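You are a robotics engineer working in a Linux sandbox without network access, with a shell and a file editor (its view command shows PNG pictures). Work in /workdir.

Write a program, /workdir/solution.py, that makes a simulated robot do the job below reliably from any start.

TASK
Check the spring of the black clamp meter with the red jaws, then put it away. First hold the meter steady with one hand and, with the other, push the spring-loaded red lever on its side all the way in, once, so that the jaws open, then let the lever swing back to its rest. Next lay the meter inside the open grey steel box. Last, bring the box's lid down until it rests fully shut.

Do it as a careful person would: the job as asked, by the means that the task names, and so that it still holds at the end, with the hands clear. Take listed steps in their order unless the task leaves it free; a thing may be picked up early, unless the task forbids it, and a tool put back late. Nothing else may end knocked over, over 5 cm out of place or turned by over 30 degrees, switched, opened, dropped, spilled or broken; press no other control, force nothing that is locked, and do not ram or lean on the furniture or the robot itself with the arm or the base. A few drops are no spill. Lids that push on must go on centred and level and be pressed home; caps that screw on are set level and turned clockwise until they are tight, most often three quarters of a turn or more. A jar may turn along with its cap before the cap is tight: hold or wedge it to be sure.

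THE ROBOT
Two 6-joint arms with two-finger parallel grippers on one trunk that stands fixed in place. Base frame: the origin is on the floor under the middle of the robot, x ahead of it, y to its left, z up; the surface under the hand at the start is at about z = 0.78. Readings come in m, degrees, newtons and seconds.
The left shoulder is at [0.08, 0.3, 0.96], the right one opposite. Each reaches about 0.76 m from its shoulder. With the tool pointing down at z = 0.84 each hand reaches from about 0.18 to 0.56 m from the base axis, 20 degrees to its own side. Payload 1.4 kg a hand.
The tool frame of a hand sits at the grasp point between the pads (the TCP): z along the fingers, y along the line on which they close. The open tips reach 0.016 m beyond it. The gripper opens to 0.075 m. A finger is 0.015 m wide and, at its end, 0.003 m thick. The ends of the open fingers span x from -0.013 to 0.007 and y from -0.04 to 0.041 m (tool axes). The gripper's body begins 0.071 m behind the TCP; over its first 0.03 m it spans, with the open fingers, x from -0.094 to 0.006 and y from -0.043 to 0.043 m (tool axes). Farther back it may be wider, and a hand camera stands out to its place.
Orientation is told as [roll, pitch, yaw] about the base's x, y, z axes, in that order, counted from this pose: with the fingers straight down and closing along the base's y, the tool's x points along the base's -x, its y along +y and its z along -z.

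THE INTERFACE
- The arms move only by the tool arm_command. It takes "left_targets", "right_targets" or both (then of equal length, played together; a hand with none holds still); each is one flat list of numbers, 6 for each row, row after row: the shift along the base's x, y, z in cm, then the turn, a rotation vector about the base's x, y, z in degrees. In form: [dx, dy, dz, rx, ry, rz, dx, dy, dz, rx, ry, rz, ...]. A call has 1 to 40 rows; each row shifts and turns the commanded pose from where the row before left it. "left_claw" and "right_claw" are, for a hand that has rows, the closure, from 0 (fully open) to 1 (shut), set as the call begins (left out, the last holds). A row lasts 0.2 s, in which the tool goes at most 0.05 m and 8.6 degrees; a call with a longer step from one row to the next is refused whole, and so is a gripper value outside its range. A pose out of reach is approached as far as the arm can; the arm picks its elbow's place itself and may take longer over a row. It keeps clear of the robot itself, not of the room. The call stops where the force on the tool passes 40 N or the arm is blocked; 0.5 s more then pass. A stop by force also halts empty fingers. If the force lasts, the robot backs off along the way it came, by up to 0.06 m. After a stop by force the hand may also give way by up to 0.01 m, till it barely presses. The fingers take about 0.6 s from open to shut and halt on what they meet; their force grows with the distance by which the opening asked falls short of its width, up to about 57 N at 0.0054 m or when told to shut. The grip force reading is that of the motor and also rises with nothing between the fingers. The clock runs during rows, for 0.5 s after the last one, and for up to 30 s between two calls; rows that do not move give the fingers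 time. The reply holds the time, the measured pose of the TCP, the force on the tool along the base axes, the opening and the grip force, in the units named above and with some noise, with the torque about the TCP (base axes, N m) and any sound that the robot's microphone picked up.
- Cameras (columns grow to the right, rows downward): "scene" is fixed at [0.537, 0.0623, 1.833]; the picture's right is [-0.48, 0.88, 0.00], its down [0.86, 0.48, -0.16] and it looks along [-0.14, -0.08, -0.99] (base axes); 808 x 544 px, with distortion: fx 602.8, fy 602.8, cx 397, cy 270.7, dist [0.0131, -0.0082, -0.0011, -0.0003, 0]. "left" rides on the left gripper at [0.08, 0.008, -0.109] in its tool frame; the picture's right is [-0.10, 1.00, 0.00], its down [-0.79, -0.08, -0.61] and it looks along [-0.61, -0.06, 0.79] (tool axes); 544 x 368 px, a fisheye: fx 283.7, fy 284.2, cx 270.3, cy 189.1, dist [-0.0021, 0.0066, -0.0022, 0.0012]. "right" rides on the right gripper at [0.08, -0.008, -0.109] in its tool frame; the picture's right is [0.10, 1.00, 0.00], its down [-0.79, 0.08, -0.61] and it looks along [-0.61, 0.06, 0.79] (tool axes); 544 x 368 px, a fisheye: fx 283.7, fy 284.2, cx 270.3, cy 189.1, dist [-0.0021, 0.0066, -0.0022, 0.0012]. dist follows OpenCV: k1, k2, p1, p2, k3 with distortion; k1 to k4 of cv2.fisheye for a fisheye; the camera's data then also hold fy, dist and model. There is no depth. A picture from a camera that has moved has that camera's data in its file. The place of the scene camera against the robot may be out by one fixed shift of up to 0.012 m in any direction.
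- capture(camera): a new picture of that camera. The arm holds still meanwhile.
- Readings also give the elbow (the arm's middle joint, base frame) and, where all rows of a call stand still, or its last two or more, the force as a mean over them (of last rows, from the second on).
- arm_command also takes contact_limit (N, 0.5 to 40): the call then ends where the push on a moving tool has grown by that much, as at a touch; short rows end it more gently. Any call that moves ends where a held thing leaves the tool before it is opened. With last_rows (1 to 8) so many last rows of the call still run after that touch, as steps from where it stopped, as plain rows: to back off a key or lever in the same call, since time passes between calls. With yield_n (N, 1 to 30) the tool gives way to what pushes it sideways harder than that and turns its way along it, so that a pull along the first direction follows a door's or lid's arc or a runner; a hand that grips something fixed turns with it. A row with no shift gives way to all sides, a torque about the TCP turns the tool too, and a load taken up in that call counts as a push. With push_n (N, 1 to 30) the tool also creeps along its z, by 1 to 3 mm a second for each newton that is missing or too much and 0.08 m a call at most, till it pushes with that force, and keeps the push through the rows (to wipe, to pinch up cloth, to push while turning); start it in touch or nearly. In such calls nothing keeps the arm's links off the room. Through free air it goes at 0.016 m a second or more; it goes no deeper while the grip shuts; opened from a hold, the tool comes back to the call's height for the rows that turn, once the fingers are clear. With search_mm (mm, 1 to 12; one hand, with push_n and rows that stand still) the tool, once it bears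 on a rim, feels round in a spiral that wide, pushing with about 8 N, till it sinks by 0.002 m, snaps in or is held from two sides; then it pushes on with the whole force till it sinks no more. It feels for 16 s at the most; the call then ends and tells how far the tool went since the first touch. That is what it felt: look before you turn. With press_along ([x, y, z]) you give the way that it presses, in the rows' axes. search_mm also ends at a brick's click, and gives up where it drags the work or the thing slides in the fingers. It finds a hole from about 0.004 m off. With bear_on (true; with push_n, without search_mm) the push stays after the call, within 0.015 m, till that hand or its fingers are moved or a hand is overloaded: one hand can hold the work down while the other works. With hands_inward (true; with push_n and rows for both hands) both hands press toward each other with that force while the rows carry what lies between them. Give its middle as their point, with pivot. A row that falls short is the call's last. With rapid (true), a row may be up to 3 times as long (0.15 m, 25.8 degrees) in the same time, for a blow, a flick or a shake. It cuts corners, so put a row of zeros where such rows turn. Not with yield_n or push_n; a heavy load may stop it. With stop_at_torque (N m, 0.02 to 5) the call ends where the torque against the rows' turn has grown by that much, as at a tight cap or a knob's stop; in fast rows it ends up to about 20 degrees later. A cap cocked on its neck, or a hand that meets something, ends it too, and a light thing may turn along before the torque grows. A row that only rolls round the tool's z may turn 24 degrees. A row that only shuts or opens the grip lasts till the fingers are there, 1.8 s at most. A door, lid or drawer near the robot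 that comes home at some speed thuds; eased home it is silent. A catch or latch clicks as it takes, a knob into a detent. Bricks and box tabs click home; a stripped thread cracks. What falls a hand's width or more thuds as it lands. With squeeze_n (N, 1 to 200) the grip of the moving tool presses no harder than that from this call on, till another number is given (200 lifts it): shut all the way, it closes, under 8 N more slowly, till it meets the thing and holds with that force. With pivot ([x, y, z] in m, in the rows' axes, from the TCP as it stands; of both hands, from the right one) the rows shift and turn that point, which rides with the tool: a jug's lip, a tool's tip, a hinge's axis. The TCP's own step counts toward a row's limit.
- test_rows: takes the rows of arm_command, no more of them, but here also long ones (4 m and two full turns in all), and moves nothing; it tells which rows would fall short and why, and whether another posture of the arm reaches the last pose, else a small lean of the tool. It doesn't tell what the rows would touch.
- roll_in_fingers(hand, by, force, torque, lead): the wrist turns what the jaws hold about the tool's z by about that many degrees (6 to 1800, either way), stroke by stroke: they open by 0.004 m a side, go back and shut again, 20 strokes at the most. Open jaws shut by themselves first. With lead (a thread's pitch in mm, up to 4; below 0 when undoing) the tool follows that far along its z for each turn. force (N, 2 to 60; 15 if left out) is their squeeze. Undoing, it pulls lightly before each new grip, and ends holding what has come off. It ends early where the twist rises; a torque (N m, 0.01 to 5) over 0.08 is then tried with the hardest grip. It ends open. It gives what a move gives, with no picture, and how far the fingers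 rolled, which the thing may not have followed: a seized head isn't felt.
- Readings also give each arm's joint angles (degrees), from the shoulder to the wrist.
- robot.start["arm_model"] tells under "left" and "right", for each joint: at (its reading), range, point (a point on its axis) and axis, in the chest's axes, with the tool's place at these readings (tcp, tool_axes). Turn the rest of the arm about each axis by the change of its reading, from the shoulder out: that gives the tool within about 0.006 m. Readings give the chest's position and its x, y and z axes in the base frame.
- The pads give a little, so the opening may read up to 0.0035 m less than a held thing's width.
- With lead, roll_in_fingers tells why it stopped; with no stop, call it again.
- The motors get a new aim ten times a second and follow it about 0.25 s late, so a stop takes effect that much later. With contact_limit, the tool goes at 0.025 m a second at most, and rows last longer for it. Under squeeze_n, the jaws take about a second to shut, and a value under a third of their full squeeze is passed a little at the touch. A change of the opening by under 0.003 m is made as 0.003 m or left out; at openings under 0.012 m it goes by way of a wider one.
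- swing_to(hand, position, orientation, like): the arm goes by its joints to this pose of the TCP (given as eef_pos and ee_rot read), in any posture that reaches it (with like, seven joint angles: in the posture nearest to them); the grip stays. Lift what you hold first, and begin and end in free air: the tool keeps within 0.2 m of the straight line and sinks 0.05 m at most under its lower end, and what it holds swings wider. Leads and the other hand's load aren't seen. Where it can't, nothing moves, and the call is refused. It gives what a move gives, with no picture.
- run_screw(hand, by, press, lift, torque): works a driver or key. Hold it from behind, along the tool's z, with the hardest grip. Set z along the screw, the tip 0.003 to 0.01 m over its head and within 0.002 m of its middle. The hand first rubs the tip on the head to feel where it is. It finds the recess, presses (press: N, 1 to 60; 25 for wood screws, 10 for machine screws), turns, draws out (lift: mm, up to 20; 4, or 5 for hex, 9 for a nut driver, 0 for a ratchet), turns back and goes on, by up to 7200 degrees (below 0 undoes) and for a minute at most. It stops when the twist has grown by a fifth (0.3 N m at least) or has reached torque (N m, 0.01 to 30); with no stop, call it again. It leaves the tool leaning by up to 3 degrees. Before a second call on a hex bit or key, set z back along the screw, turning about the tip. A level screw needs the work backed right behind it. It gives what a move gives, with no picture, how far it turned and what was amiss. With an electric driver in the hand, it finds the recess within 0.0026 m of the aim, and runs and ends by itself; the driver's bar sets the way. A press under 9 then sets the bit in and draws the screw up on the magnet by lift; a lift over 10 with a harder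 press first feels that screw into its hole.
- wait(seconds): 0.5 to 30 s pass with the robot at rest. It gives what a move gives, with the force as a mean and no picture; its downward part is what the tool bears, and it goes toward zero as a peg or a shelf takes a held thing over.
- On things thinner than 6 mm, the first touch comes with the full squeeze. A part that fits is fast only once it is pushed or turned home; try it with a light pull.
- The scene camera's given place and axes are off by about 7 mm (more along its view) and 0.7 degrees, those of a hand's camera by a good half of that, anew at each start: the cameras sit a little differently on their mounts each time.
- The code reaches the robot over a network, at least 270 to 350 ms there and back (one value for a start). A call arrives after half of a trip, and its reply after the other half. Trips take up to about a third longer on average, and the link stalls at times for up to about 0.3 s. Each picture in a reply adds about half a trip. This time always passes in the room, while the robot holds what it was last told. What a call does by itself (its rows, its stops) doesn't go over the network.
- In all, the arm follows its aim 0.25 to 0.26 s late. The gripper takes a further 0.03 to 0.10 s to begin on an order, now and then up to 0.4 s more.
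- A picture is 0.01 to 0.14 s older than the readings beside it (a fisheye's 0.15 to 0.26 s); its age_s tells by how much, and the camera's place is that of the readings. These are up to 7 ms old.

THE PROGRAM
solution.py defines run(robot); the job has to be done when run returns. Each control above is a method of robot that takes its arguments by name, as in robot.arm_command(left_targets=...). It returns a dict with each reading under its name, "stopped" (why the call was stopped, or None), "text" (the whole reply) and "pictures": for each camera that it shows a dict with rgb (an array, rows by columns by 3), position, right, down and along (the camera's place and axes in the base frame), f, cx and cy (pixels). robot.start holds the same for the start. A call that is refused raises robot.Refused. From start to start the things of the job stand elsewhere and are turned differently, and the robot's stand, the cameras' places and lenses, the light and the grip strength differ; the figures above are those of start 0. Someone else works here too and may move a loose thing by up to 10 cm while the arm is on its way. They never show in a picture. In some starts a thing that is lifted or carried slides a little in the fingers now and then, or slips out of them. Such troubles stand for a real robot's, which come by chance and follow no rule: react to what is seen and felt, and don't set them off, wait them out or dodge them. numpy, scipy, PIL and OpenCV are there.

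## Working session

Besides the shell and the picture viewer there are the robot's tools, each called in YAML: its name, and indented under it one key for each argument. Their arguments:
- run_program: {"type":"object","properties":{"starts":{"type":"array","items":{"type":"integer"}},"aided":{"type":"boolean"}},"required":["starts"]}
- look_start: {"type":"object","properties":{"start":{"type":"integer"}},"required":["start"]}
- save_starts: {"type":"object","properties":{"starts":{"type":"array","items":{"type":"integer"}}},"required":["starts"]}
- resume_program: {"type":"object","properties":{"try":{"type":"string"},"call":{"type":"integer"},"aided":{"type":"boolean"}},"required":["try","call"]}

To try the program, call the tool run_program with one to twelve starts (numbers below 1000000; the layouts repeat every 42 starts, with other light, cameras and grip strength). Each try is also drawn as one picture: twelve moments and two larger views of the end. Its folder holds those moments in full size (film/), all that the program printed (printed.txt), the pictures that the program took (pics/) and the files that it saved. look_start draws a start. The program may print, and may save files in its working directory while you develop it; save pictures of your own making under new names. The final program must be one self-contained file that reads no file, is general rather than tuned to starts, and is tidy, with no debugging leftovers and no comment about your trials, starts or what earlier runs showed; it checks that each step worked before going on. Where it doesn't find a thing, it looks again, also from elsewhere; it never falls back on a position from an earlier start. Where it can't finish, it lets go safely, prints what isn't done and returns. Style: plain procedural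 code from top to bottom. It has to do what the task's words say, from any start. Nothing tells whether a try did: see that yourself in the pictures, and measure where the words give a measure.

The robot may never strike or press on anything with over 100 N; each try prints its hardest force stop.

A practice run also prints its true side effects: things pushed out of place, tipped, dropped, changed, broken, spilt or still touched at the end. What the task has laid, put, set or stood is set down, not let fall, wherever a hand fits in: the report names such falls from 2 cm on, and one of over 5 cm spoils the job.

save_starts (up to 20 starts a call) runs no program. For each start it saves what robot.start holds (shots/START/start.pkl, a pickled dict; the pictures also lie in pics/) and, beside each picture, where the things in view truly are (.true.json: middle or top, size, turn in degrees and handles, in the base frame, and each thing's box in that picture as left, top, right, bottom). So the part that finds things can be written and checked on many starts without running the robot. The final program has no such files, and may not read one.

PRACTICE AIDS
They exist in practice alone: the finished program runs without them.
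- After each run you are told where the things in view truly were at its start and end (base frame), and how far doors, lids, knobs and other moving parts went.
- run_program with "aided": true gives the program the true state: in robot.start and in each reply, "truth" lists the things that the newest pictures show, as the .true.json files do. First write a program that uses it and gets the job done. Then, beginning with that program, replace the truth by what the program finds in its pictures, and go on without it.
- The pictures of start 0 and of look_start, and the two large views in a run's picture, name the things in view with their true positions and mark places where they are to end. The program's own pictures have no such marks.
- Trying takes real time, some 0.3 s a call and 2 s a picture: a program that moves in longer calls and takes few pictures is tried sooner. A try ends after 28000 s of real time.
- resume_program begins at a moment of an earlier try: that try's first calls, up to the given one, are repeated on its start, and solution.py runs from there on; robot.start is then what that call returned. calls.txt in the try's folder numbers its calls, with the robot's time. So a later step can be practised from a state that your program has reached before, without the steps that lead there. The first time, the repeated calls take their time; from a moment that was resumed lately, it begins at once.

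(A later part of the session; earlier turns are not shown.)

```bash
cd /workdir/dev; wc -l parts/*; cat parts/70_robot*
```

```text
   91 parts/10_geometry.py
  109 parts/20_arms.py
  110 parts/30_things.py
  268 parts/40_vision.py
  147 parts/50_clearance.py
  179 parts/60_meter_plans.py
   85 parts/65_lid_plans.py
  352 parts/70_robot.py
  251 parts/80_task.py
 1592 total
# ---------------------------------------------------------------- moving
# Each hand keeps how far it is turned off its reading (twist), its commanded pose (aim), how far that is set ahead
# against friction (lead), its joint angles before it began to press (slack), and the poses, in its own frame, of the
# meter in its fingers (load) and of its camera (mount).

link = {"robot": None, "reading": None, "doubt": None, "click": False}
hands = {hand: {"twist": np.zeros(3), "lead": np.zeros(6), "aim": np.eye(4), "slack": None, "load": None, "mount": None,
                "mount_match": 0.0} for hand in HANDS}
# Friction keeps each joint at least this many degrees behind its aim, so the aim is set ahead by as much.
JOINT_LAG = np.array([0.15, 0.55, 0.35, 0.22, 0.22, 0.15])
PARK = np.array([-55.0, 0, 112, 48, 90, 0])


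class Setback(Exception):
    """A step did not work; the hands let go and the job is taken up again from what is seen."""


def reading(hand, name):
    return link["reading"][f"{hand}_{name}"]


def read_tool(hand):
    turn = Rotation.from_euler("xyz", reading(hand, "ee_rot"), degrees=True).as_matrix()
    return pose(turn, reading(hand, "eef_pos") + offsets[hand]) @ DOWN


def tool(hand):
    return read_tool(hand) @ spin(*hands[hand]["twist"])


def aim(hand):
    return shift(*offsets[hand]) @ hands[hand]["aim"]


def reset_aim(hand):
    hands[hand].update(aim=shift(*-offsets[hand]) @ read_tool(hand), lead=np.zeros(6), slack=None)


def bend_of(hand):
    """By how many degrees each joint is behind its aim."""
    return joints_for(hand, aim(hand)) - joints_for(hand, read_tool(hand))


def as_read(hand, T):
    """The reading at which the tool is truly at T. The turn is made good only as far as the joints allow."""
    options = T @ spin(*np.outer(-hands[hand]["twist"], np.linspace(1, 0, 5)))
    room = joint_room(joints_for(hand, options) + [0, 0, 4, 0, 0, 0])
    return options[np.argmax(np.minimum(room, 0))]


def arm_now(hand):
    return body_balls(hand, np.delete(reading(hand, "joint angles"), 2), hand_balls(reading(hand, "finger_gap")))


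def command(rows, **claw):
    """Plays each hand's rows. Gives the hands that fell short of a row, which ends the call, and raises at a stop."""
    targets = {f"{hand}_targets": [float(v) for v in np.ravel(rows[hand])] for hand in rows}
    link["reading"] = reply = link["robot"].arm_command(**targets, **claw)
    link["click"] |= "click" in str(reply.get("heard"))
    if reply["stopped"]:
        for hand in HANDS:
            reset_aim(hand)
        raise Setback(f"the robot stopped ({reply['stopped']})")
    short = re.findall(r"(left|right) hand out of reach.*?row (\d+).*?short by ([\d.]+) m", reply["text"])
    played = {hand: np.array(rows[hand][:int(short[0][1]) if short else None]) for hand in rows}
    for hand, _, missing in short:
        played[hand][-1] *= max(1 - 100 * float(missing) / (np.linalg.norm(played[hand][-1, :3]) + 1e-6), 0)
    for hand, state in ((hand, hands[hand]) for hand in rows):
        for row in played[hand]:
            state["aim"] = pose((spin(*row[3:]) @ state["aim"])[:3, :3], state["aim"][:3, 3] + row[:3] / 100)
    return [hand for hand, _, _ in short]


def rows_along(way):
    return np.c_[100 * np.diff(way[:, :3, 3], axis=0), spin_of(way[1:] @ inverse(way[:-1]))]


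def glide(hand, poses, step):
    """Moves the tool through the poses, easing in and out, by at most step in a row."""
    way = [read_tool(hand)]
    for T in poses:
        way += list(line(way[-1], as_read(hand, T), 0.01, 3))
    effort = np.cumsum([0] + [max(np.divide(apart(A, B), (step, 5.5))) + 1e-9 for A, B in zip(way, way[1:])])
    pace = np.array([1 / 3])
    while pace.sum() < effort[-1]:
        k = np.arange(len(pace) + 1) + 1
        pace = np.minimum(np.minimum(k, k[::-1]) / 3, 1)
    marks = np.cumsum(np.r_[0, pace]) * effort[-1] / pace.sum()
    q = np.stack([np.interp(marks, effort, joint) for joint in joints_for(hand, np.array(way)).T], 1)
    lead = [hands[hand]["lead"]]
    for change in np.diff(q, axis=0):
        lead.append(np.clip(lead[-1] + 3 * change, -JOINT_LAG, JOINT_LAG))
    aims = np.clip(q + lead - lead[0] + bend_of(hand), JOINT_LOW - [0, 0, 10, 0, 0, 0], JOINT_HIGH)
    hands[hand]["lead"], rows = lead[-1], rows_along(np.array([aim(hand), *arm_at(hand, aims[1:])[0]]))
    for first in range(0, len(rows), 40):
        if command({hand: rows[first:first + 40]}):
            reset_aim(hand)
            raise Setback(f"the {hand} hand cannot reach that far")


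def try_glide(hand, poses, step):
    try:
        glide(hand, poses, step)
    except Setback as trouble:
        print("Note:", trouble)
        return False
    return True


def move(hand, T, within=0.003):
    """Moves the tool straight to T and takes up the lag of the soft joints."""
    for _ in range(3):
        if not near(read_tool(hand), as_read(hand, T), within, 500 * within):
            glide(hand, [T], 0.012)


def brace(hand):
    """Notes and gives the joint angles at which the hand presses on nothing, before it begins to."""
    hands[hand]["slack"] = joints_for(hand, aim(hand))
    return hands[hand]["slack"]


def press(*stages):
    """Takes the aims of braced hands through the stages. A stage gives each hand's joint angles.

    If one hand can go no farther, the other goes on alone.
    """
    braced = [hand for hand in stages[0] if hands[hand]["slack"] is not None]
    while braced:
        q = [np.array([joints_for(hand, aim(hand)) for hand in braced])]
        for stage in stages:
            goal = np.clip([stage[hand] for hand in braced], JOINT_LOW, JOINT_HIGH)
            q += list(np.linspace(q[-1], goal, 2 + min(int(abs(goal - q[-1]).max() / 1.5), 14))[1:])
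        short = command({hand: rows_along(arm_at(hand, way)[0]) for hand, way in zip(braced, np.swapaxes(q, 0, 1))})
        braced, stages = [hand for hand in braced if short and hand not in short], stages[-1:]


def ease(hand):
    press({hand: hands[hand]["slack"]})
    hands[hand]["slack"] = None


def moving_balls(hand):
    balls, load = hand_balls(reading(hand, "finger_gap")), hands[hand]["load"]
    return balls if load is None else np.vstack([balls, place_balls(load, METER_BALLS)])


def travel(hand, T, within=0.004):
    """Moves the tool to T round all that is in the way."""
    empty = hands[hand]["load"] is None
    way = route(hand, tool(hand), T, moving_balls(hand), obstacles(empty), arm_now(OTHER[hand])[::2], not empty)
    if way is None:
        raise Setback(f"the {hand} hand has no free way")
    glide(hand, way, 0.03 if empty else 0.022)
    move(hand, T, within)


def set_fingers(hand, closure):
    if abs(reading(hand, "finger_gap") - OPEN * (1 - closure)) > 0.002:
        command({hand: np.zeros((1, 6))}, **{f"{hand}_claw": closure})


def park(hand):
    """Takes the empty hand away from the things and out of the scene camera's way."""
    T = arm_at(hand, PARK)[0]
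    if not near(tool(hand), T, 0.06, 20):
        if min(clearance(arm_now(hand), obstacles(True)), lowest(arm_now(hand)) - TABLE - 0.02) < 0.035:
            out = way_out(hand, tool(hand), moving_balls(hand), obstacles(True), arm_now(OTHER[hand])[::2])
            try_glide(hand, [out], 0.015)
        travel(hand, T, within=0.04)
    set_fingers(hand, 0)


# ---------------------------------------------------------------- looking

MODELS = {"meter": (METER, METER), "box": (BOX, BOX_CLOSE)}


def given_camera(picture):
    axes = np.array([picture["right"], picture["down"], picture["along"]]).T
    return pose(Rotation.from_matrix(axes).as_matrix(), picture["position"])


def find_mount(hand, picture):
    """Works out from the outline of the open fingers where the hand's camera truly sits."""
    if hands[hand]["mount_match"] < 0.9 and reading(hand, "finger_gap") > 0.07:
        view = make_view(picture, shift(*offsets[hand]) @ given_camera(picture), np.zeros((0, 4)))
        found = locate(view, fingers_model(reading(hand, "finger_gap")), read_tool(hand), 0,
                       (0.003, 0.003, 0.006, 0.2, 0.2, 0.2, 0.1), view["camera"], span=8)
        if found["match"] >= hands[hand]["mount_match"]:
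            hands[hand].update(mount=inverse(found["pose"]) @ view["camera"], mount_match=found["match"])


def look(camera, past_load=False):
    """A new view from that camera. With past_load, the meter in its fingers counts as part of the robot."""
    picture = link["robot"].capture(camera=camera)["pictures"][camera]
    balls = [arm_now(hand) + [0, 0, 0, 0.012 if camera == "scene" else 0.003] for hand in HANDS if hand != camera]
    if camera == "scene":
        return make_view(picture, given_camera(picture), np.vstack(balls))
    find_mount(camera, picture)
    own = [finger_balls(reading(camera, "finger_gap")), PALM_BALLS]
    if past_load and hands[camera]["load"] is not None:
        own.append(place_balls(hands[camera]["load"], METER_BALLS + [0, 0, 0, 0.004]))
    balls.append(place_balls(tool(camera), np.vstack(own) + [0, 0, 0, 0.002]))
    return make_view(picture, tool(camera) @ hands[camera]["mount"], np.vstack(balls))


def best_of(fits):
    return max(fits, key=lambda found: found["score"])


def in_box(T):
    return bool(np.all(abs((inverse(world["box"]) @ T)[:2, 3]) < BOX_BASE[1][:2]))


def resting(name, T):
    """The pose put level at the height at which the thing rests there."""
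    if name == "box":
        return levelled(T, TABLE)
    return levelled(T, METER_Z + 0.004 * (world["box"] is not None and in_box(T)))


def survey(names, camera="scene"):
    """Looks over the bench. Gives the names of the things that were not seen; they stay where they were last seen."""
    def fit_at(T, angle):
        tilt = 1 if camera == "scene" else 4
        return locate(view, MODELS[name][camera != "scene"], resting(name, T), angle,
                      (0.01, 0.01, 0.004 * tilt, tilt, tilt, 5, 0.1), span=8)

    view, missing = look(camera), []
    middle, half = shift(0.48, 0, METER_Z), (0.24, 0.46)
    if camera == "scene":
        world["edge"] = bench_edge(view)
    for name in names:
        angles = (0, LID_OPEN) if name == "box" and world["lid moved"] else (LID_OPEN * (name == "box"),)
        fits = [fit_at(world[name], angle) for angle in angles if world[name] is not None]
        if not fits or best_of(fits)["match"] < 0.7:
            if name == "box":
                fits += [fit_at(T, angle) for angle in angles for T in search_box(view, middle, half, angle)]
            else:
                fits += [fit_at(T, 0) for T in search_meter(view, middle, half, range(0, 360, 8))]
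        found = best_of(each for each in fits if not world["lid moved"] or each["angle"] < 45 or each["moving"] > 25)
        if found["match"] > 0.55 and found["points"] > 80:
            world[name] = resting(name, found["pose"])
            if name == "box":
                world["lid"] = found["angle"]
        else:
            missing.append(name)
    return missing


def find(name):
    """Looks for the thing with the scene camera and, failing that, with the hands' cameras from above the bench."""
    if not survey([name]):
        return
    spots = [(world["edge"] + 0.15, y, TABLE) for y in (-0.25, 0.25, 0)]
    blocks = obstacles(True) + [(shift(0, 0, TABLE), (world["edge"], -1, 0), (1, 1, 0.25 * (world["box"] is None)))]
    for point in ([] if world[name] is None else [world[name][:3, 3]]) + spots:
        hand = "left" if point[1] > 0 else "right"
        T = vantage(hand, hands[hand]["mount"], point, PARK, blocks)
        if T is not None:
            travel(hand, T, within=0.03)
            missing = survey([name], hand)
            park(hand)
            if not missing:
                return
    raise Setback(f"the {name} is not to be seen")


def hand_error(hand, name, seen):
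    """The offset and the twist of the hand that make the thing, which its camera sees so, lie where it is known to."""
    true_tool = world[name] @ inverse(seen) @ tool(hand)
    return offsets[hand] + (true_tool - tool(hand))[:3, 3], spin_of(inverse(read_tool(hand)) @ true_tool)


def adopt(hand, offset, twist):
    offsets[hand], hands[hand]["twist"] = offset, twist
    if not hands[OTHER[hand]]["twist"].any():
        offsets[OTHER[hand]] = offset * [1, 1, 0]


def spot(hand, name, held=False):
    """Looks at a resting thing with the hand's camera, to learn exactly how the hand stands to it.

    A large surprise means that either the thing was moved or the hand is far off; the next survey tells which.
    """
    def fit_at(T):
        return locate(view, MODELS[name][1], T, world["lid"] * (name == "box"), (0.008, 0.008, 0.006, 3, 3, 4, 0.1),
                      shift(*tool(hand)[:3, 3]), span=12)

    view = look(hand, past_load=True)
    found = fit_at(world[name])
    if found["match"] < 0.7 and name == "meter" and not held:
        found = best_of([found, *map(fit_at, search_meter(view, world[name], (0.06, 0.06), range(0, 360, 8)))])
    if found["match"] < {"meter": 0.5, "box": 0.3}[name] or found["points"] < 40:
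        raise Setback(f"the {hand} hand does not see the {name}")
    offset, twist = hand_error(hand, name, found["pose"])
    if np.linalg.norm(offset) > 0.06 or np.linalg.norm(twist) > 11:
        raise Setback(f"the {name} is not where it was")
    if np.linalg.norm((offset - offsets[hand])[:2]) > 0.022 and not held:
        link["doubt"] = name, world[name], (hand, offset, twist)
        raise Setback(f"the {name} is not where it was expected")
    adopt(hand, offset, twist)


def settle_doubt():
    if link["doubt"]:
        name, before, error = link["doubt"]
        if near(world[name], before, 0.006, 3):
            adopt(*error)
    link["doubt"] = None


def gripping(hand):
    return abs(reading(hand, "finger_gap") - HELD_GAP) < 0.006 and reading(hand, "grasp_force") > 8


def check_load(hand):
    """Measures how the meter lies in the fingers."""
    if not gripping(hand):
        raise Setback("the meter is not between the fingers")
    found = locate(look(hand), METER, tool(hand) @ hands[hand]["load"], 0, (0.008, 0.002, 0.006, 4, 8, 2, 0.1),
                   tool(hand), span=12)
    if found["match"] > 0.5:
        hands[hand]["load"] = inverse(tool(hand)) @ found["pose"]


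def lever_angle(holder):
    """How far the lever and the jaw on it stand from their rest, by the camera that shows them best; else nan."""
    fits, held = [], tool(holder) @ hands[holder]["load"]
    for camera, T in ((OTHER[holder], world["meter"]), (holder, held), ("scene", held)):
        view = look(camera)
        fits.append(best_of(locate(view, METER, T, angle, (0.004, 0.004, 0.003, 1.5, 1.5, 2, 5), span=8)
                            for angle in (0, 12, 24)))
    found = max(fits, key=lambda found: found["moving"] * found["match"])
    return found["angle"] if found["moving"] > 8 and found["match"] > 0.45 else np.nan


def lid_angle(hand):
    """How far the lid that was let down still stands open, as the hand beside it sees it; nan if that is unclear.

    The look also tells how the hand stands to the box now.
    """
    view = look(hand)
    found = best_of(locate(view, BOX_CLOSE, world["box"], angle, (0.008, 0.008, 0.008, 2, 2, 2, 3),
                           shift(*tool(hand)[:3, 3]), span=12) for angle in (0, 8, 16))
    if found["match"] < 0.55:
        return np.nan
    offsets[hand] = hand_error(hand, "box", found["pose"])[0]
    return found["angle"]
```

```bash
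cd /workdir/dev; cat parts/80_task*; cat t57.py
```

```text
# ---------------------------------------------------------------- the job

JOB = {"checked": "pushing the lever all the way in", "sprang back": "seeing the lever swing back",
       "laid": "laying the meter in the box", "shut": "shutting the lid"}
done = dict.fromkeys(JOB, False)


def take(hand, grip):
    """Shuts the hand's fingers on the meter where it lies."""
    T = world["meter"] @ grip
    travel(hand, shift(0, 0, OVER_BOX if in_box(T) else HOVER) @ T, within=0.01)
    for _ in range(2):
        spot(hand, "meter")
        move(hand, shift(0, 0, 0.034) @ T)
    glide(hand, [T], 0.006)
    spot(hand, "meter")
    if not near(tool(hand), T, 0.012, 10):
        raise Setback("the fingers did not get round the meter")
    move(hand, T)
    set_fingers(hand, 1)
    hands[hand]["load"] = inverse(tool(hand)) @ world["meter"]
    check_load(hand)


def release(hand, up):
    if gripping(hand):
        world["meter"] = resting("meter", tool(hand) @ hands[hand]["load"])
    hands[hand]["load"] = None
    set_fingers(hand, 0)
    try_glide(hand, [shift(0, 0, up) @ tool(hand)], 0.012)


def watch_spring(holder):
    if done["checked"] and not done["sprang back"]:
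        done["sprang back"] = lever_angle(holder) < 6


def push_lever(holder, push, down):
    """Drives the other hand's shut fingers against the lever until it gives no more, then back. Gives the angles seen.

    The soft arm bends under the load: each step sets the hand right again, and the bend tells how hard it pushes.
    The holder pushes back against it.
    """
    def measure():
        """How far the hand is short of the push, its force, and the part of its bend that comes of friction."""
        newtons = levers @ bend_of(pusher) / give
        return (push - inverse(meter) @ tool(pusher))[1, 3], newtons, bend_of(pusher) - per_newton * newtons

    def pushing(ahead, newtons):
        T = as_read(pusher, meter @ shift(0.45 * np.clip(ahead, 0, 0.02), -ahead, 0) @ push)
        return {pusher: joints_for(pusher, T) + friction + per_newton * newtons,
                holder: down + back * max(newtons - BENCH_FRICTION, 0)}

    pusher, meter, step, stuck, angles = OTHER[holder], world["meter"], 0.005, 0, []
    way, point = meter[:3, 1], place(meter, [(-0.002, -0.034, 0)])[0]
    per_newton, back = strain(pusher, meter @ push, way, point), strain(holder, tool(holder), -way, point)
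    levers = np.radians(per_newton) * JOINT_STIFFNESS
    give, clear = levers @ per_newton, brace(pusher)
    short, force, friction = measure()
    try:
        for _ in range(30):
            press(pushing(short - step * (1 - stuck), force + stuck * step / give))
            before, (short, force, friction) = short, measure()
            stuck = np.clip(1 - (before - short) / step, 0, 1)
            if force > FIRST_FORCE or apart(aim(pusher), read_tool(pusher))[0] > FIRST_BEND or short < -0.02:
                break
        for most in PUSH_FORCES:
            press(*[pushing(min(short, 0) - 0.012, most)] * 3)
            short, _, friction = measure()
            angles.append(lever_angle(holder))
            if short < -0.02 or angles[-1] > FULLY_IN or any(angle > NEARLY_IN for angle in angles[:-1]):
                break
        press(pushing(short, 0), {pusher: clear, holder: down})
    except Setback as trouble:
        print("Note:", trouble)
    hands[pusher]["slack"] = None
    return angles


def check_spring(holder, grip, push):
    """One hand holds the meter down on the bench; the other pushes the lever in once and lets it come back."""
    pusher = OTHER[holder]
    take(holder, grip)
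    down = brace(holder) + strain(holder, tool(holder), -HOLD_FORCE * UP, tool(holder)[:3, 3])
    press({holder: down})
    travel(pusher, world["meter"] @ PUSH_HOVER @ push, within=0.01)
    spot(pusher, "meter", held=True)
    set_fingers(pusher, 1)
    for up in (0.016, 0, 0):
        move(pusher, world["meter"] @ shift(0, 0, up) @ PUSH_START @ push)
        spot(pusher, "meter", held=True)
    if not gripping(holder):
        raise Setback("the meter is not between the fingers")
    done["checked"] = not all(angle < NEARLY_IN - 2 for angle in push_lever(holder, push, down))
    move(pusher, world["meter"] @ PUSH_START @ push, within=0.006)
    watch_spring(holder)
    move(pusher, world["meter"] @ PUSH_HOVER @ push, within=0.01)
    park(pusher)
    ease(holder)
    release(holder, HOVER)
    if not done["checked"]:
        raise Setback("the lever did not go in")


def lay(hand, grip, target):
    """Brings the held meter over the target, sets it down there and lets go."""
    def tool_at(up):
        """The tool's pose with the meter so far over its target, as level as the arm can hold it there."""
        load = hands[hand]["load"]
        options = np.array([target @ grip, *line(target @ grip, target @ inverse(load), 1, 3)])
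        askew = np.linalg.norm(spin_of(inverse(target) @ options @ load), axis=1)
        T = options[np.argmin(np.minimum(reach_cost(hand, options, hand_balls(OPEN), open_box_blocks()), 50)
                              + (askew / 6) ** 2)]
        rise = lowest(place_balls(target, METER_BALLS)) - lowest(place_balls(T @ load, METER_BALLS))
        return shift(*(target - T @ load)[:2, 3], rise + up) @ T

    boxed = in_box(target)
    high = OVER_BOX if boxed else OVER_BENCH
    travel(hand, tool_at(high))
    check_load(hand)
    for _ in range(2 * boxed):
        spot(hand, "box")
        move(hand, tool_at(high))
    glide(hand, [tool_at(0.012)], 0.008)
    if (tool(hand) - tool_at(0.012))[2, 3] < 0.012:
        move(hand, tool_at(0.012), within=0.005)
        glide(hand, [tool_at(-0.008)], 0.004)
    if (tool(hand) - tool_at(0))[2, 3] > (0.01 if boxed else 0.025):
        try_glide(hand, [tool_at(high)], 0.012)
        raise Setback("the meter met something on its way down")
    if not gripping(hand):
        raise Setback("the meter is not between the fingers")
    release(hand, OVER_BOX if boxed else HOVER)
    done["laid"] = boxed


def carry(hand, grip, roll, target):
    """Takes the meter to the target; if it cannot be laid there, it is put back."""
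    home, approach = world["meter"], leaning(GRIPS[grip], roll)
    take(hand, approach)
    watch_spring(hand)
    done["laid"] = False
    move(hand, shift(0, 0, OVER_BOX if in_box(home) else OVER_BENCH) @ tool(hand), within=0.008)
    check_load(hand)
    try:
        lay(hand, GRIPS[grip], target)
    except Setback:
        if gripping(hand):
            mishaps.append((target, "grip", hand, grip))
            lay(hand, approach, home)
        raise


def draw_out(hand, out):
    """Draws the finger from under the lid by this shift. While the lid stays on it, its tip and heel are let down."""
    lower = -np.sign(tool(hand)[2, 1])
    tip = shift(0, lower * OPEN / 2, TIP)
    for share, turn in ((1, 0), (0.25, -12 * lower), (0.4, -6 * lower)):
        try_glide(hand, [shift(*share * out) @ tool(hand) @ tip @ spin(turn / 2, 0, turn) @ inverse(tip)], 0.004)
        if link["click"] or lid_angle(hand) < 2.5:
            done["shut"], world["lid"] = True, 0
            break


def shut_lid(hand, way):
    """Takes the lid's edge between the open fingers, tips it forward, lets it down and draws the fingers out."""
    way = world["box"] @ way
    travel(hand, way[0] @ shift(0, 0, -0.015), within=0.01)
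    for _ in range(2):
        spot(hand, "box")
        move(hand, way[0])
    glide(hand, [way[1]], 0.006)
    if not near(tool(hand), way[1], 0.02, 12):
        try_glide(hand, [way[0]], 0.01)
        raise Setback("the fingers did not get round the lid")
    world["lid moved"], link["click"] = True, False
    if not try_glide(hand, way[2:-1], 0.012):
        for T in way[1 + np.argmin([apart(tool(hand), T)[0] for T in way[:-1]]):-1]:
            try_glide(hand, [T], 0.012)
    lid_angle(hand)
    try_glide(hand, [way[-2]], 0.006)
    draw_out(hand, (way[-1] - way[-2])[:3, 3])


def stand_back():
    """Sets down what is held, lets go and takes both hands away."""
    for hand in sorted(HANDS, key=lambda hand: hands[hand]["load"] is not None):
        try:
            ease(hand)
            if hands[hand]["load"] is not None:
                if gripping(hand):
                    height = lowest(place_balls(tool(hand), moving_balls(hand))) - TABLE
                    try_glide(hand, [shift(0, 0, -height - 0.005) @ tool(hand)], 0.005)
                release(hand, 0.04)
            park(hand)
        except (Setback, link["robot"].Refused) as trouble:
            print("Note:", trouble)


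def attempt(thing, ways, action, *arguments):
    """Runs the action. If it fails, its ways, each given as (kind, hand, number), are noted as mishaps."""
    at = world[thing]
    try:
        action(*arguments)
    except (Setback, link["robot"].Refused):
        mishaps.extend((at, *way) for way in ways)
        raise


def next_move():
    """Looks at the bench and does the next part of the job. Tells whether there was any to do."""
    find("box")
    if world["lid moved"] and world["lid"] < 45:
        done["shut"] |= link["click"]
        return False
    find("meter")
    settle_doubt()
    step = None if done["laid"] and in_box(world["meter"]) else next_step(done["checked"])
    if step and step[0] == "check":
        _, hand, grip, push = step
        attempt("meter", [("grip", hand, grip), ("push", hand, push)], check_spring, hand, GRIPS[grip], PUSHES[push])
    elif step:
        _, hand, grip, roll, target = step
        attempt("meter", [("grip", hand, grip)], carry, hand, grip, roll, target)
    elif done["checked"] and in_box(world["meter"]):
        plan = plan_lid()
        if plan is None:
            raise Setback("neither hand can reach the lid")
        hand, number, way = plan
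        attempt("box", [("lid", hand, number)], shut_lid, hand, way)
    else:
        raise Setback("neither hand can take the meter")
    return True


def run(robot):
    link.update(robot=robot, reading=robot.start)
    for hand in HANDS:
        reset_aim(hand)
        find_mount(hand, robot.start["pictures"][hand])
    survey(["box", "meter"])
    stand_back()
    for _ in range(20):
        try:
            if not next_move():
                break
        except (Setback, robot.Refused) as trouble:
            print("Setback:", trouble)
        stand_back()
    left = [JOB[part] for part in JOB if not done[part]]
    print("Not done: " + "; ".join(left) if left else "Done: the spring is checked and the meter is shut in the box.")
from show import *
L=get('048_start80');e=L[4];restore(L[3])
for edge in (0.247,0.297,0.347,0.397,0.416):
  world['edge']=edge
  blocks = obstacles(True) + [(shift(0, 0, TABLE), (world["edge"], -1, 0), (1, 1, 0.25))]
  for y in (-0.25,0.25,0):
    for hand in HANDS:
        T=vantage(hand,hands[hand]['mount'],(edge+0.15,y,TABLE),PARK,blocks)
        print(edge,y,hand,None if T is None else (T@hands[hand]['mount'])[:3,3])
```

```bash
cd /workdir/dev; cat parts/10_* parts/20_* parts/30_*
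```

```text
"""Check the clamp meter's spring, lay the meter in the steel box and shut the lid."""
import re

import cv2
import numpy as np
from scipy.spatial.transform import Rotation

# ---------------------------------------------------------------- geometry
# A pose is a 4 x 4 matrix; most functions here also take stacks of poses.

UP = np.array([0.0, 0.0, 1.0])
TABLE = 0.78


def pose(R=np.eye(3), p=(0, 0, 0)):
    R, p = np.asarray(R, float), np.asarray(p, float)
    T = np.zeros(np.broadcast_shapes(R.shape[:-2], p.shape[:-1]) + (4, 4))
    T[..., :3, :3], T[..., :3, 3], T[..., 3, 3] = R, p, 1
    return T


def vector(x, y, z):
    return np.stack(np.broadcast_arrays(x, y, z), -1).astype(float)


def shift(x, y, z):
    return pose(p=vector(x, y, z))


def spin(x, y, z):
    """The turn by a rotation vector in degrees."""
    v = vector(x, y, z)
    R = Rotation.from_rotvec(v.reshape(-1, 3), degrees=True).as_matrix()
    return pose(R.reshape(v.shape[:-1] + (3, 3)))


def spin_of(T):
    return Rotation.from_matrix(T[..., :3, :3]).as_rotvec(degrees=True)


def inverse(T):
    R = np.swapaxes(T[..., :3, :3], -1, -2)
    return pose(R, -(R @ T[..., :3, 3:])[..., 0])


def place(T, points):
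    """Rows of points, carried by the pose."""
    return np.asarray(points, float) @ np.swapaxes(T[..., :3, :3], -1, -2) + T[..., None, :3, 3]


def unit(v):
    return v / (np.linalg.norm(v, axis=-1, keepdims=True) + 1e-12)


def yaw_of(T):
    return np.degrees(np.arctan2(T[1, 0], T[0, 0]))


def tilt_of(T):
    return np.degrees(np.arccos(np.clip(T[2, 2], -1, 1)))


def levelled(T, z):
    return shift(T[0, 3], T[1, 3], z) @ spin(0, 0, yaw_of(T))


def apart(A, B):
    """Distance and angle between two poses."""
    return np.linalg.norm((A - B)[..., :3, 3], axis=-1), np.linalg.norm(spin_of(inverse(A) @ B), axis=-1)


def near(A, B, distance, angle):
    distances, angles = apart(A, B)
    return (distances < distance) & (angles < angle)


def line(A, B, step=0.02, turn=6.0):
    """Poses on the straight way from A (left out) to B."""
    distance, angle = apart(A, B)
    n = int(np.ceil(max(distance / step, angle / turn, 1e-6)))
    s = np.arange(1, n + 1)[:, None] / n
    turns = spin(*(s * spin_of(B @ inverse(A))).T)
    return pose(turns[:, :3, :3] @ A[:3, :3], A[:3, 3] + s * (B[:3, 3] - A[:3, 3]))


def grid(*axes):
    return [a.ravel() for a in np.meshgrid(*axes, indexing="ij")]


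DOWN = spin(0, 180, 0)

# ---------------------------------------------------------------- the arms

HANDS = ("left", "right")
SIDE = {"left": 1.0, "right": -1.0}
OTHER = {"left": "right", "right": "left"}
UPPER_ARM, FOREARM, FOREARM_BEND = 0.264, 0.2522, 13.76
WRIST, HAND_LENGTH, HAND_OFFSET = 0.074, 0.1663, 0.044
OPEN, TIP = 0.075, 0.016
# The elbow is kept bent: a nearly straight arm reads forces that are not there.
JOINT_LOW = np.array([-120.0, -75, 38, -88, 2, -118])
JOINT_HIGH = np.array([120.0, 118, 170, 88, 178, 118])
JOINT_STIFFNESS = np.array([1.45, 1.3, 1.5, 0.23, 0.26, 0.24])  # N m for each degree
# Places are given as the scene camera sees them. Each arm lies off its readings by a shift that its camera shows.
offsets = {hand: np.zeros(3) for hand in HANDS}


def arm_root(hand):
    return np.array([0.06, 0.3 * SIDE[hand], 0.96]) + offsets[hand]


def arm_plane(hand, azimuth):
    out = vector(np.cos(azimuth), np.sin(azimuth), 0)
    return arm_root(hand) + 0.02 * out, out, np.cross(UP, out)


def joints_for(hand, T):
    """The six joint angles that put the tool at T; a pose out of reach gives a straight elbow."""
    s, x, z = SIDE[hand], T[..., :3, 0], T[..., :3, 2]
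    wrist = T[..., :3, 3] - HAND_LENGTH * z - HAND_OFFSET * x
    azimuth = np.arctan2(wrist[..., 1] - arm_root(hand)[1], wrist[..., 0] - arm_root(hand)[0])
    shoulder, out, left = arm_plane(hand, azimuth)
    swing = np.arcsin(np.clip(np.sum(z * left, -1), -1, 1))
    dip = np.arctan2(np.sum(z * out, -1), z[..., 2]) % (2 * np.pi) - np.pi / 2
    a = np.sum((wrist - shoulder) * out, -1) - WRIST * np.cos(dip)
    b = (wrist - shoulder)[..., 2] + WRIST * np.sin(dip)
    bend = np.arccos(np.clip((a * a + b * b - UPPER_ARM ** 2 - FOREARM ** 2) / (2 * UPPER_ARM * FOREARM), -1, 1))
    lean = np.arctan2(a, b) - np.arctan2(FOREARM * np.sin(bend), UPPER_ARM + FOREARM * np.cos(bend))
    below = -np.sin(dip)[..., None] * out - np.cos(dip)[..., None] * UP
    roll = np.arctan2(np.sum(np.cross(below, x) * z, -1), np.sum(below * x, -1))
    q = np.degrees(np.stack([-s * azimuth, lean, bend, dip - lean - bend, s * swing, -s * roll], -1))
    return q + [0, 0, FOREARM_BEND, 90 - FOREARM_BEND, 90, 0]


def joint_room(q):
    return np.minimum(q - JOINT_LOW, JOINT_HIGH - q).min(-1)


def arm_at(hand, q):
    """The tool's pose for these joint angles, and balls (x, y, z, radius) that fill the arm."""
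    s = SIDE[hand]
    angle = np.radians(q - np.array([0, 0, FOREARM_BEND, 90 - FOREARM_BEND, 90, 0]))[..., None]
    lean, fore, dip = (angle[..., 1:k, :].sum(-2) for k in (2, 3, 4))
    swing, roll = s * angle[..., 4, :], -s * angle[..., 5, :]
    shoulder, out, left = arm_plane(hand, -s * angle[..., 0, 0])
    elbow = shoulder + UPPER_ARM * (np.sin(lean) * out + np.cos(lean) * UP)
    fore_end = elbow + FOREARM * (np.sin(fore) * out + np.cos(fore) * UP)
    ahead, below = np.cos(dip) * out - np.sin(dip) * UP, -np.sin(dip) * out - np.cos(dip) * UP
    wrist = fore_end + WRIST * ahead
    z = np.cos(swing) * ahead + np.sin(swing) * left
    x = np.cos(roll) * below + np.sin(roll) * np.cross(z, below)
    T = pose(np.stack([x, np.cross(z, x), z], -1), wrist + HAND_LENGTH * z + HAND_OFFSET * x)
    centres = [shoulder + k * (elbow - shoulder) for k in np.linspace(0.3, 1, 5)]
    centres += [elbow + k * (fore_end - elbow) for k in np.linspace(0.17, 1, 6)]
    centres += [wrist - 0.035 * ahead - 0.03 * below, wrist - 0.035 * below, wrist - 0.068 * below]
    centres = np.stack(centres, -2)
    radii = np.broadcast_to([0.045] * 11 + [0.037] * 3, centres.shape[:-1])
    return T, np.concatenate([centres, radii[..., None]], -1)


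def strain(hand, T, force, point):
    """By how many degrees the soft joints must aim beyond T, for the hand to press with this force at this point."""
    carried = arm_at(hand, joints_for(hand, T)[..., None, :] + 0.01 * np.eye(7, 6))[0] @ inverse(T)[..., None, :, :]
    points = place(carried, point[..., None, None, :])[..., 0, :]
    levers = (points[..., :6, :] - points[..., 6:, :]) / np.radians(0.01)
    return np.sum(levers * force[..., None, :], -1) / JOINT_STIFFNESS


def finger_balls(gap):
    """Balls that fill the two wedge-shaped fingers, in the tool's frame."""
    balls = []
    for z, back, thick in [(0.0145, -0.007, 0.003), (0.007, -0.014, 0.005), (0, -0.021, 0.006),
                           (-0.009, -0.029, 0.009), (-0.019, -0.038, 0.013), (-0.031, -0.052, 0.018),
                           (-0.044, -0.075, 0.025), (-0.057, -0.096, 0.031)]:
        r = thick / 2
        for x in np.linspace(back + r, 0.007 - r, 2 + int((0.007 - back - thick) / max(thick, 0.012))):
            balls += [(x, side * (gap / 2 + r), z, r) for side in (-1, 1)]
    return np.array(balls)


PALM_BALLS = np.array([(x, y, -0.077, 0.013) for x in np.linspace(-0.084, -0.004, 5)
                       for y in np.linspace(-0.034, 0.034, 4)]
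                      + [(-0.044, 0, z, 0.032) for z in (-0.11, -0.138, -0.166)] + [(-0.08, 0, -0.096, 0.02)])
CAMERA_BALLS = np.array([(x, 0, -0.117, 0.009) for x in np.linspace(-0.005, 0.06, 6)] + [(0.087, 0, -0.117, 0.024)])


def hand_balls(gap):
    return np.vstack([finger_balls(gap), PALM_BALLS, CAMERA_BALLS])


def place_balls(T, balls):
    centres = place(T, balls[:, :3])
    return np.concatenate([centres, np.broadcast_to(balls[:, 3:], centres.shape[:-1] + (1,))], -1)


def body_balls(hand, q, tool_balls):
    T, arm = arm_at(hand, q)
    return np.concatenate([place_balls(T, tool_balls), arm], -2)


# ---------------------------------------------------------------- the things
# A model holds the edges that a camera can see, the blocks that hide them and the hinge of its moving part.
# A row of edges is: point, direction, the normals of the two faces that meet there, radius, colour, moves.

RED, BRIGHT, DARK, STEEL, ANY = range(5)
NONE = (0, 0, 0)


def edges_along(points, colour, radius=0.0, face=NONE, other_face=NONE, moves=False, step=0.003):
    rows = []
    for a, b in zip(np.array(points[:-1], float), np.array(points[1:], float)):
        n = max(1, round(np.linalg.norm(b - a) / step))
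        rows += [np.r_[a + (b - a) * (k + 0.5) / n, unit(b - a), face, other_face, radius, colour, moves]
                 for k in range(n)]
    return np.array(rows)


def edges_of_body(low, high, radius, colour, moves=False, step=0.004):
    """The rounded edges round the top of a block and up its corners. Those at its foot are lost in shadow."""
    (x0, y0, z0), (x1, y1, z1) = np.add(low, radius), np.subtract(high, radius)
    corners, rows = np.array([(x0, y0, z1), (x1, y0, z1), (x1, y1, z1), (x0, y1, z1)]), []
    for a, b in zip(corners, np.roll(corners, -1, 0)):
        along = unit(b - a)
        rows += [edges_along([a, b], colour, radius, np.cross(along, UP), UP, moves, step),
                 edges_along([(a[0], a[1], z0), a], colour, radius, np.cross(along, UP), -along, moves, step)]
    return np.vstack(rows)


def edges_of_rim(low, high, z, colour, other_face=NONE, moves=False, step=0.003, corner=0.0):
    corners = np.array([(low[0], low[1], z), (high[0], low[1], z), (high[0], high[1], z), (low[0], high[1], z)])
    rows = []
    for a, b in zip(corners, np.roll(corners, -1, 0)):
        along = unit(b - a)
        rows.append(edges_along([a + corner * along, b - corner * along], colour, 0, np.cross(along, UP), other_face,
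                                moves, step))
    return np.vstack(rows)


def tube(points, radius, moves):
    end = np.array(points[-1])
    along = unit(end - points[-2])
    across = np.cross(along, UP) * radius * 0.7
    return np.vstack([edges_along(points, RED, radius, moves=moves),
                      edges_along([end - across, end + across], RED, face=along, moves=moves, step=0.002)])


# The meter's frame: origin in its middle, x toward the jaws, the lever on the side of -y.
METER_BODY = (-0.0872, -0.0298, -0.015), (0.0283, 0.0298, 0.015)
METER_DIAL = (-0.0706, -0.0207, 0.0153), (-0.0292, 0.0207, 0.0153)
JAW = np.array([(0.029, 0.0212, 0), (0.0418, 0.0251, 0), (0.0558, 0.0268, 0), (0.0688, 0.0236, 0),
                (0.0773, 0.0168, 0), (0.083, 0.0055, 0)])
LEVER = np.array([(0.0172, -0.0322, 0), (0.0131, -0.0367, 0), (-0.0116, -0.044, 0)])
JAW_RADIUS, LEVER_RADIUS, LEVER_TRAVEL = 0.0057, 0.0042, 24.0
METER_Z = TABLE + 0.015
METER = {
    "edges": np.vstack([edges_of_body(*METER_BODY, 0.007, DARK), edges_of_rim(*METER_DIAL, 0.0153, BRIGHT),
                        tube(JAW, JAW_RADIUS, False), tube(JAW * [1, -1, 1], JAW_RADIUS, True),
                        tube(LEVER, LEVER_RADIUS, True)]),
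    "blocks": [(*METER_BODY, False)],
    "hinge": ((0.0252, -0.0222, 0), (0, 0, -1)),
}

# The box's frame: origin under its middle, x along the hinge, y toward it. The lid is given shut.
# Its outer walls mirror the bench, so the rims are the edges to go by.
BOX_BASE = (-0.124, -0.083, 0), (0.124, 0.083, 0.053)
BOX_LID = (-0.124, -0.083, 0.054), (0.124, 0.083, 0.078)
LID_OPEN = 105.0


def box_edges():
    (x, y, rim), top = np.abs(BOX_LID[0]), BOX_LID[1][2]
    lid_sides = [edges_along([(side * x, -y, rim), (side * x, -y, top)], STEEL, face=(side, 0, 0), moves=True,
                             step=0.006) for side in (-1, 1)]
    lid_sides += [edges_along([(side * x, 0.004 - y, rim), (side * x, y - 0.004, rim)], STEEL, face=(side, 0, 0),
                              moves=True, step=0.006) for side in (-1, 1)]
    lid_front = [edges_along([(0.005 - x, -y, z), (x - 0.005, -y, z)], STEEL, face=(0, -1, 0),
                             other_face=(0, 0, up), moves=True, step=0.006) for z, up in ((rim, -1), (top, 1))]
    return np.vstack([edges_of_rim(*BOX_BASE, BOX_BASE[1][2], STEEL, step=0.006, corner=0.005)] + lid_sides + lid_front)


BOX = {"edges": box_edges(), "blocks": [(*BOX_BASE, False), (*BOX_LID, True)],
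       "hinge": ((0, 0.086, 0.054), (-1, 0, 0))}
# From a hand the box also shows against the room, where it may be the lighter or the darker.
BOX_CLOSE = dict(BOX, edges=np.vstack([
    edges_of_rim(*BOX_BASE, BOX_BASE[1][2], ANY, step=0.005, corner=0.005),
    edges_of_rim(*BOX_LID, BOX_LID[0][2], ANY, -UP, True, 0.005, 0.005),
    edges_of_body(np.subtract(BOX_LID[0], (0, 0, 0.006)), BOX_LID[1], 0.006, ANY, True, 0.005)]))

# A finger's outer edge, inner edge and end as the hand's own camera sees them, counted from its pad.
FINGER_OUTER = np.array([(0.007, 0.0027, 0.0122), (0.007, 0.0046, 0), (0.007, 0.007, -0.013),
                         (0.007, 0.0137, -0.029), (0.007, 0.0204, -0.044)])
FINGER_INNER = np.array([(0.004, 0.0001, 0.015), (-0.007, 0.0003, 0.015), (-0.02, 0.0006, 0), (-0.04, 0.0012, -0.027)])
FINGER_END = np.array([(0.007, 0.0008, 0.0143), (0.007, 0.0023, 0.0143)])


def fingers_model(gap):
    edges = []
    for side in (-1, 1):
        outer, inner, end = ((p + [0, gap / 2, 0]) * [1, side, 1] for p in (FINGER_OUTER, FINGER_INNER, FINGER_END))
        edges += [edges_along(outer, DARK, face=(0, side, 0)), edges_along(inner, DARK, face=(0, -side, 0)),
                  edges_along(end, DARK, face=UP, step=0.0003)]
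    return {"edges": np.vstack(edges), "blocks": [], "hinge": (NONE, UP)}


def hinged(model, angle):
    """The pose of the model's moving part at this angle, in the model's frame."""
    point, axis = model["hinge"]
    return shift(*point) @ spin(*(np.multiply(angle, a) for a in axis)) @ inverse(shift(*point))
```

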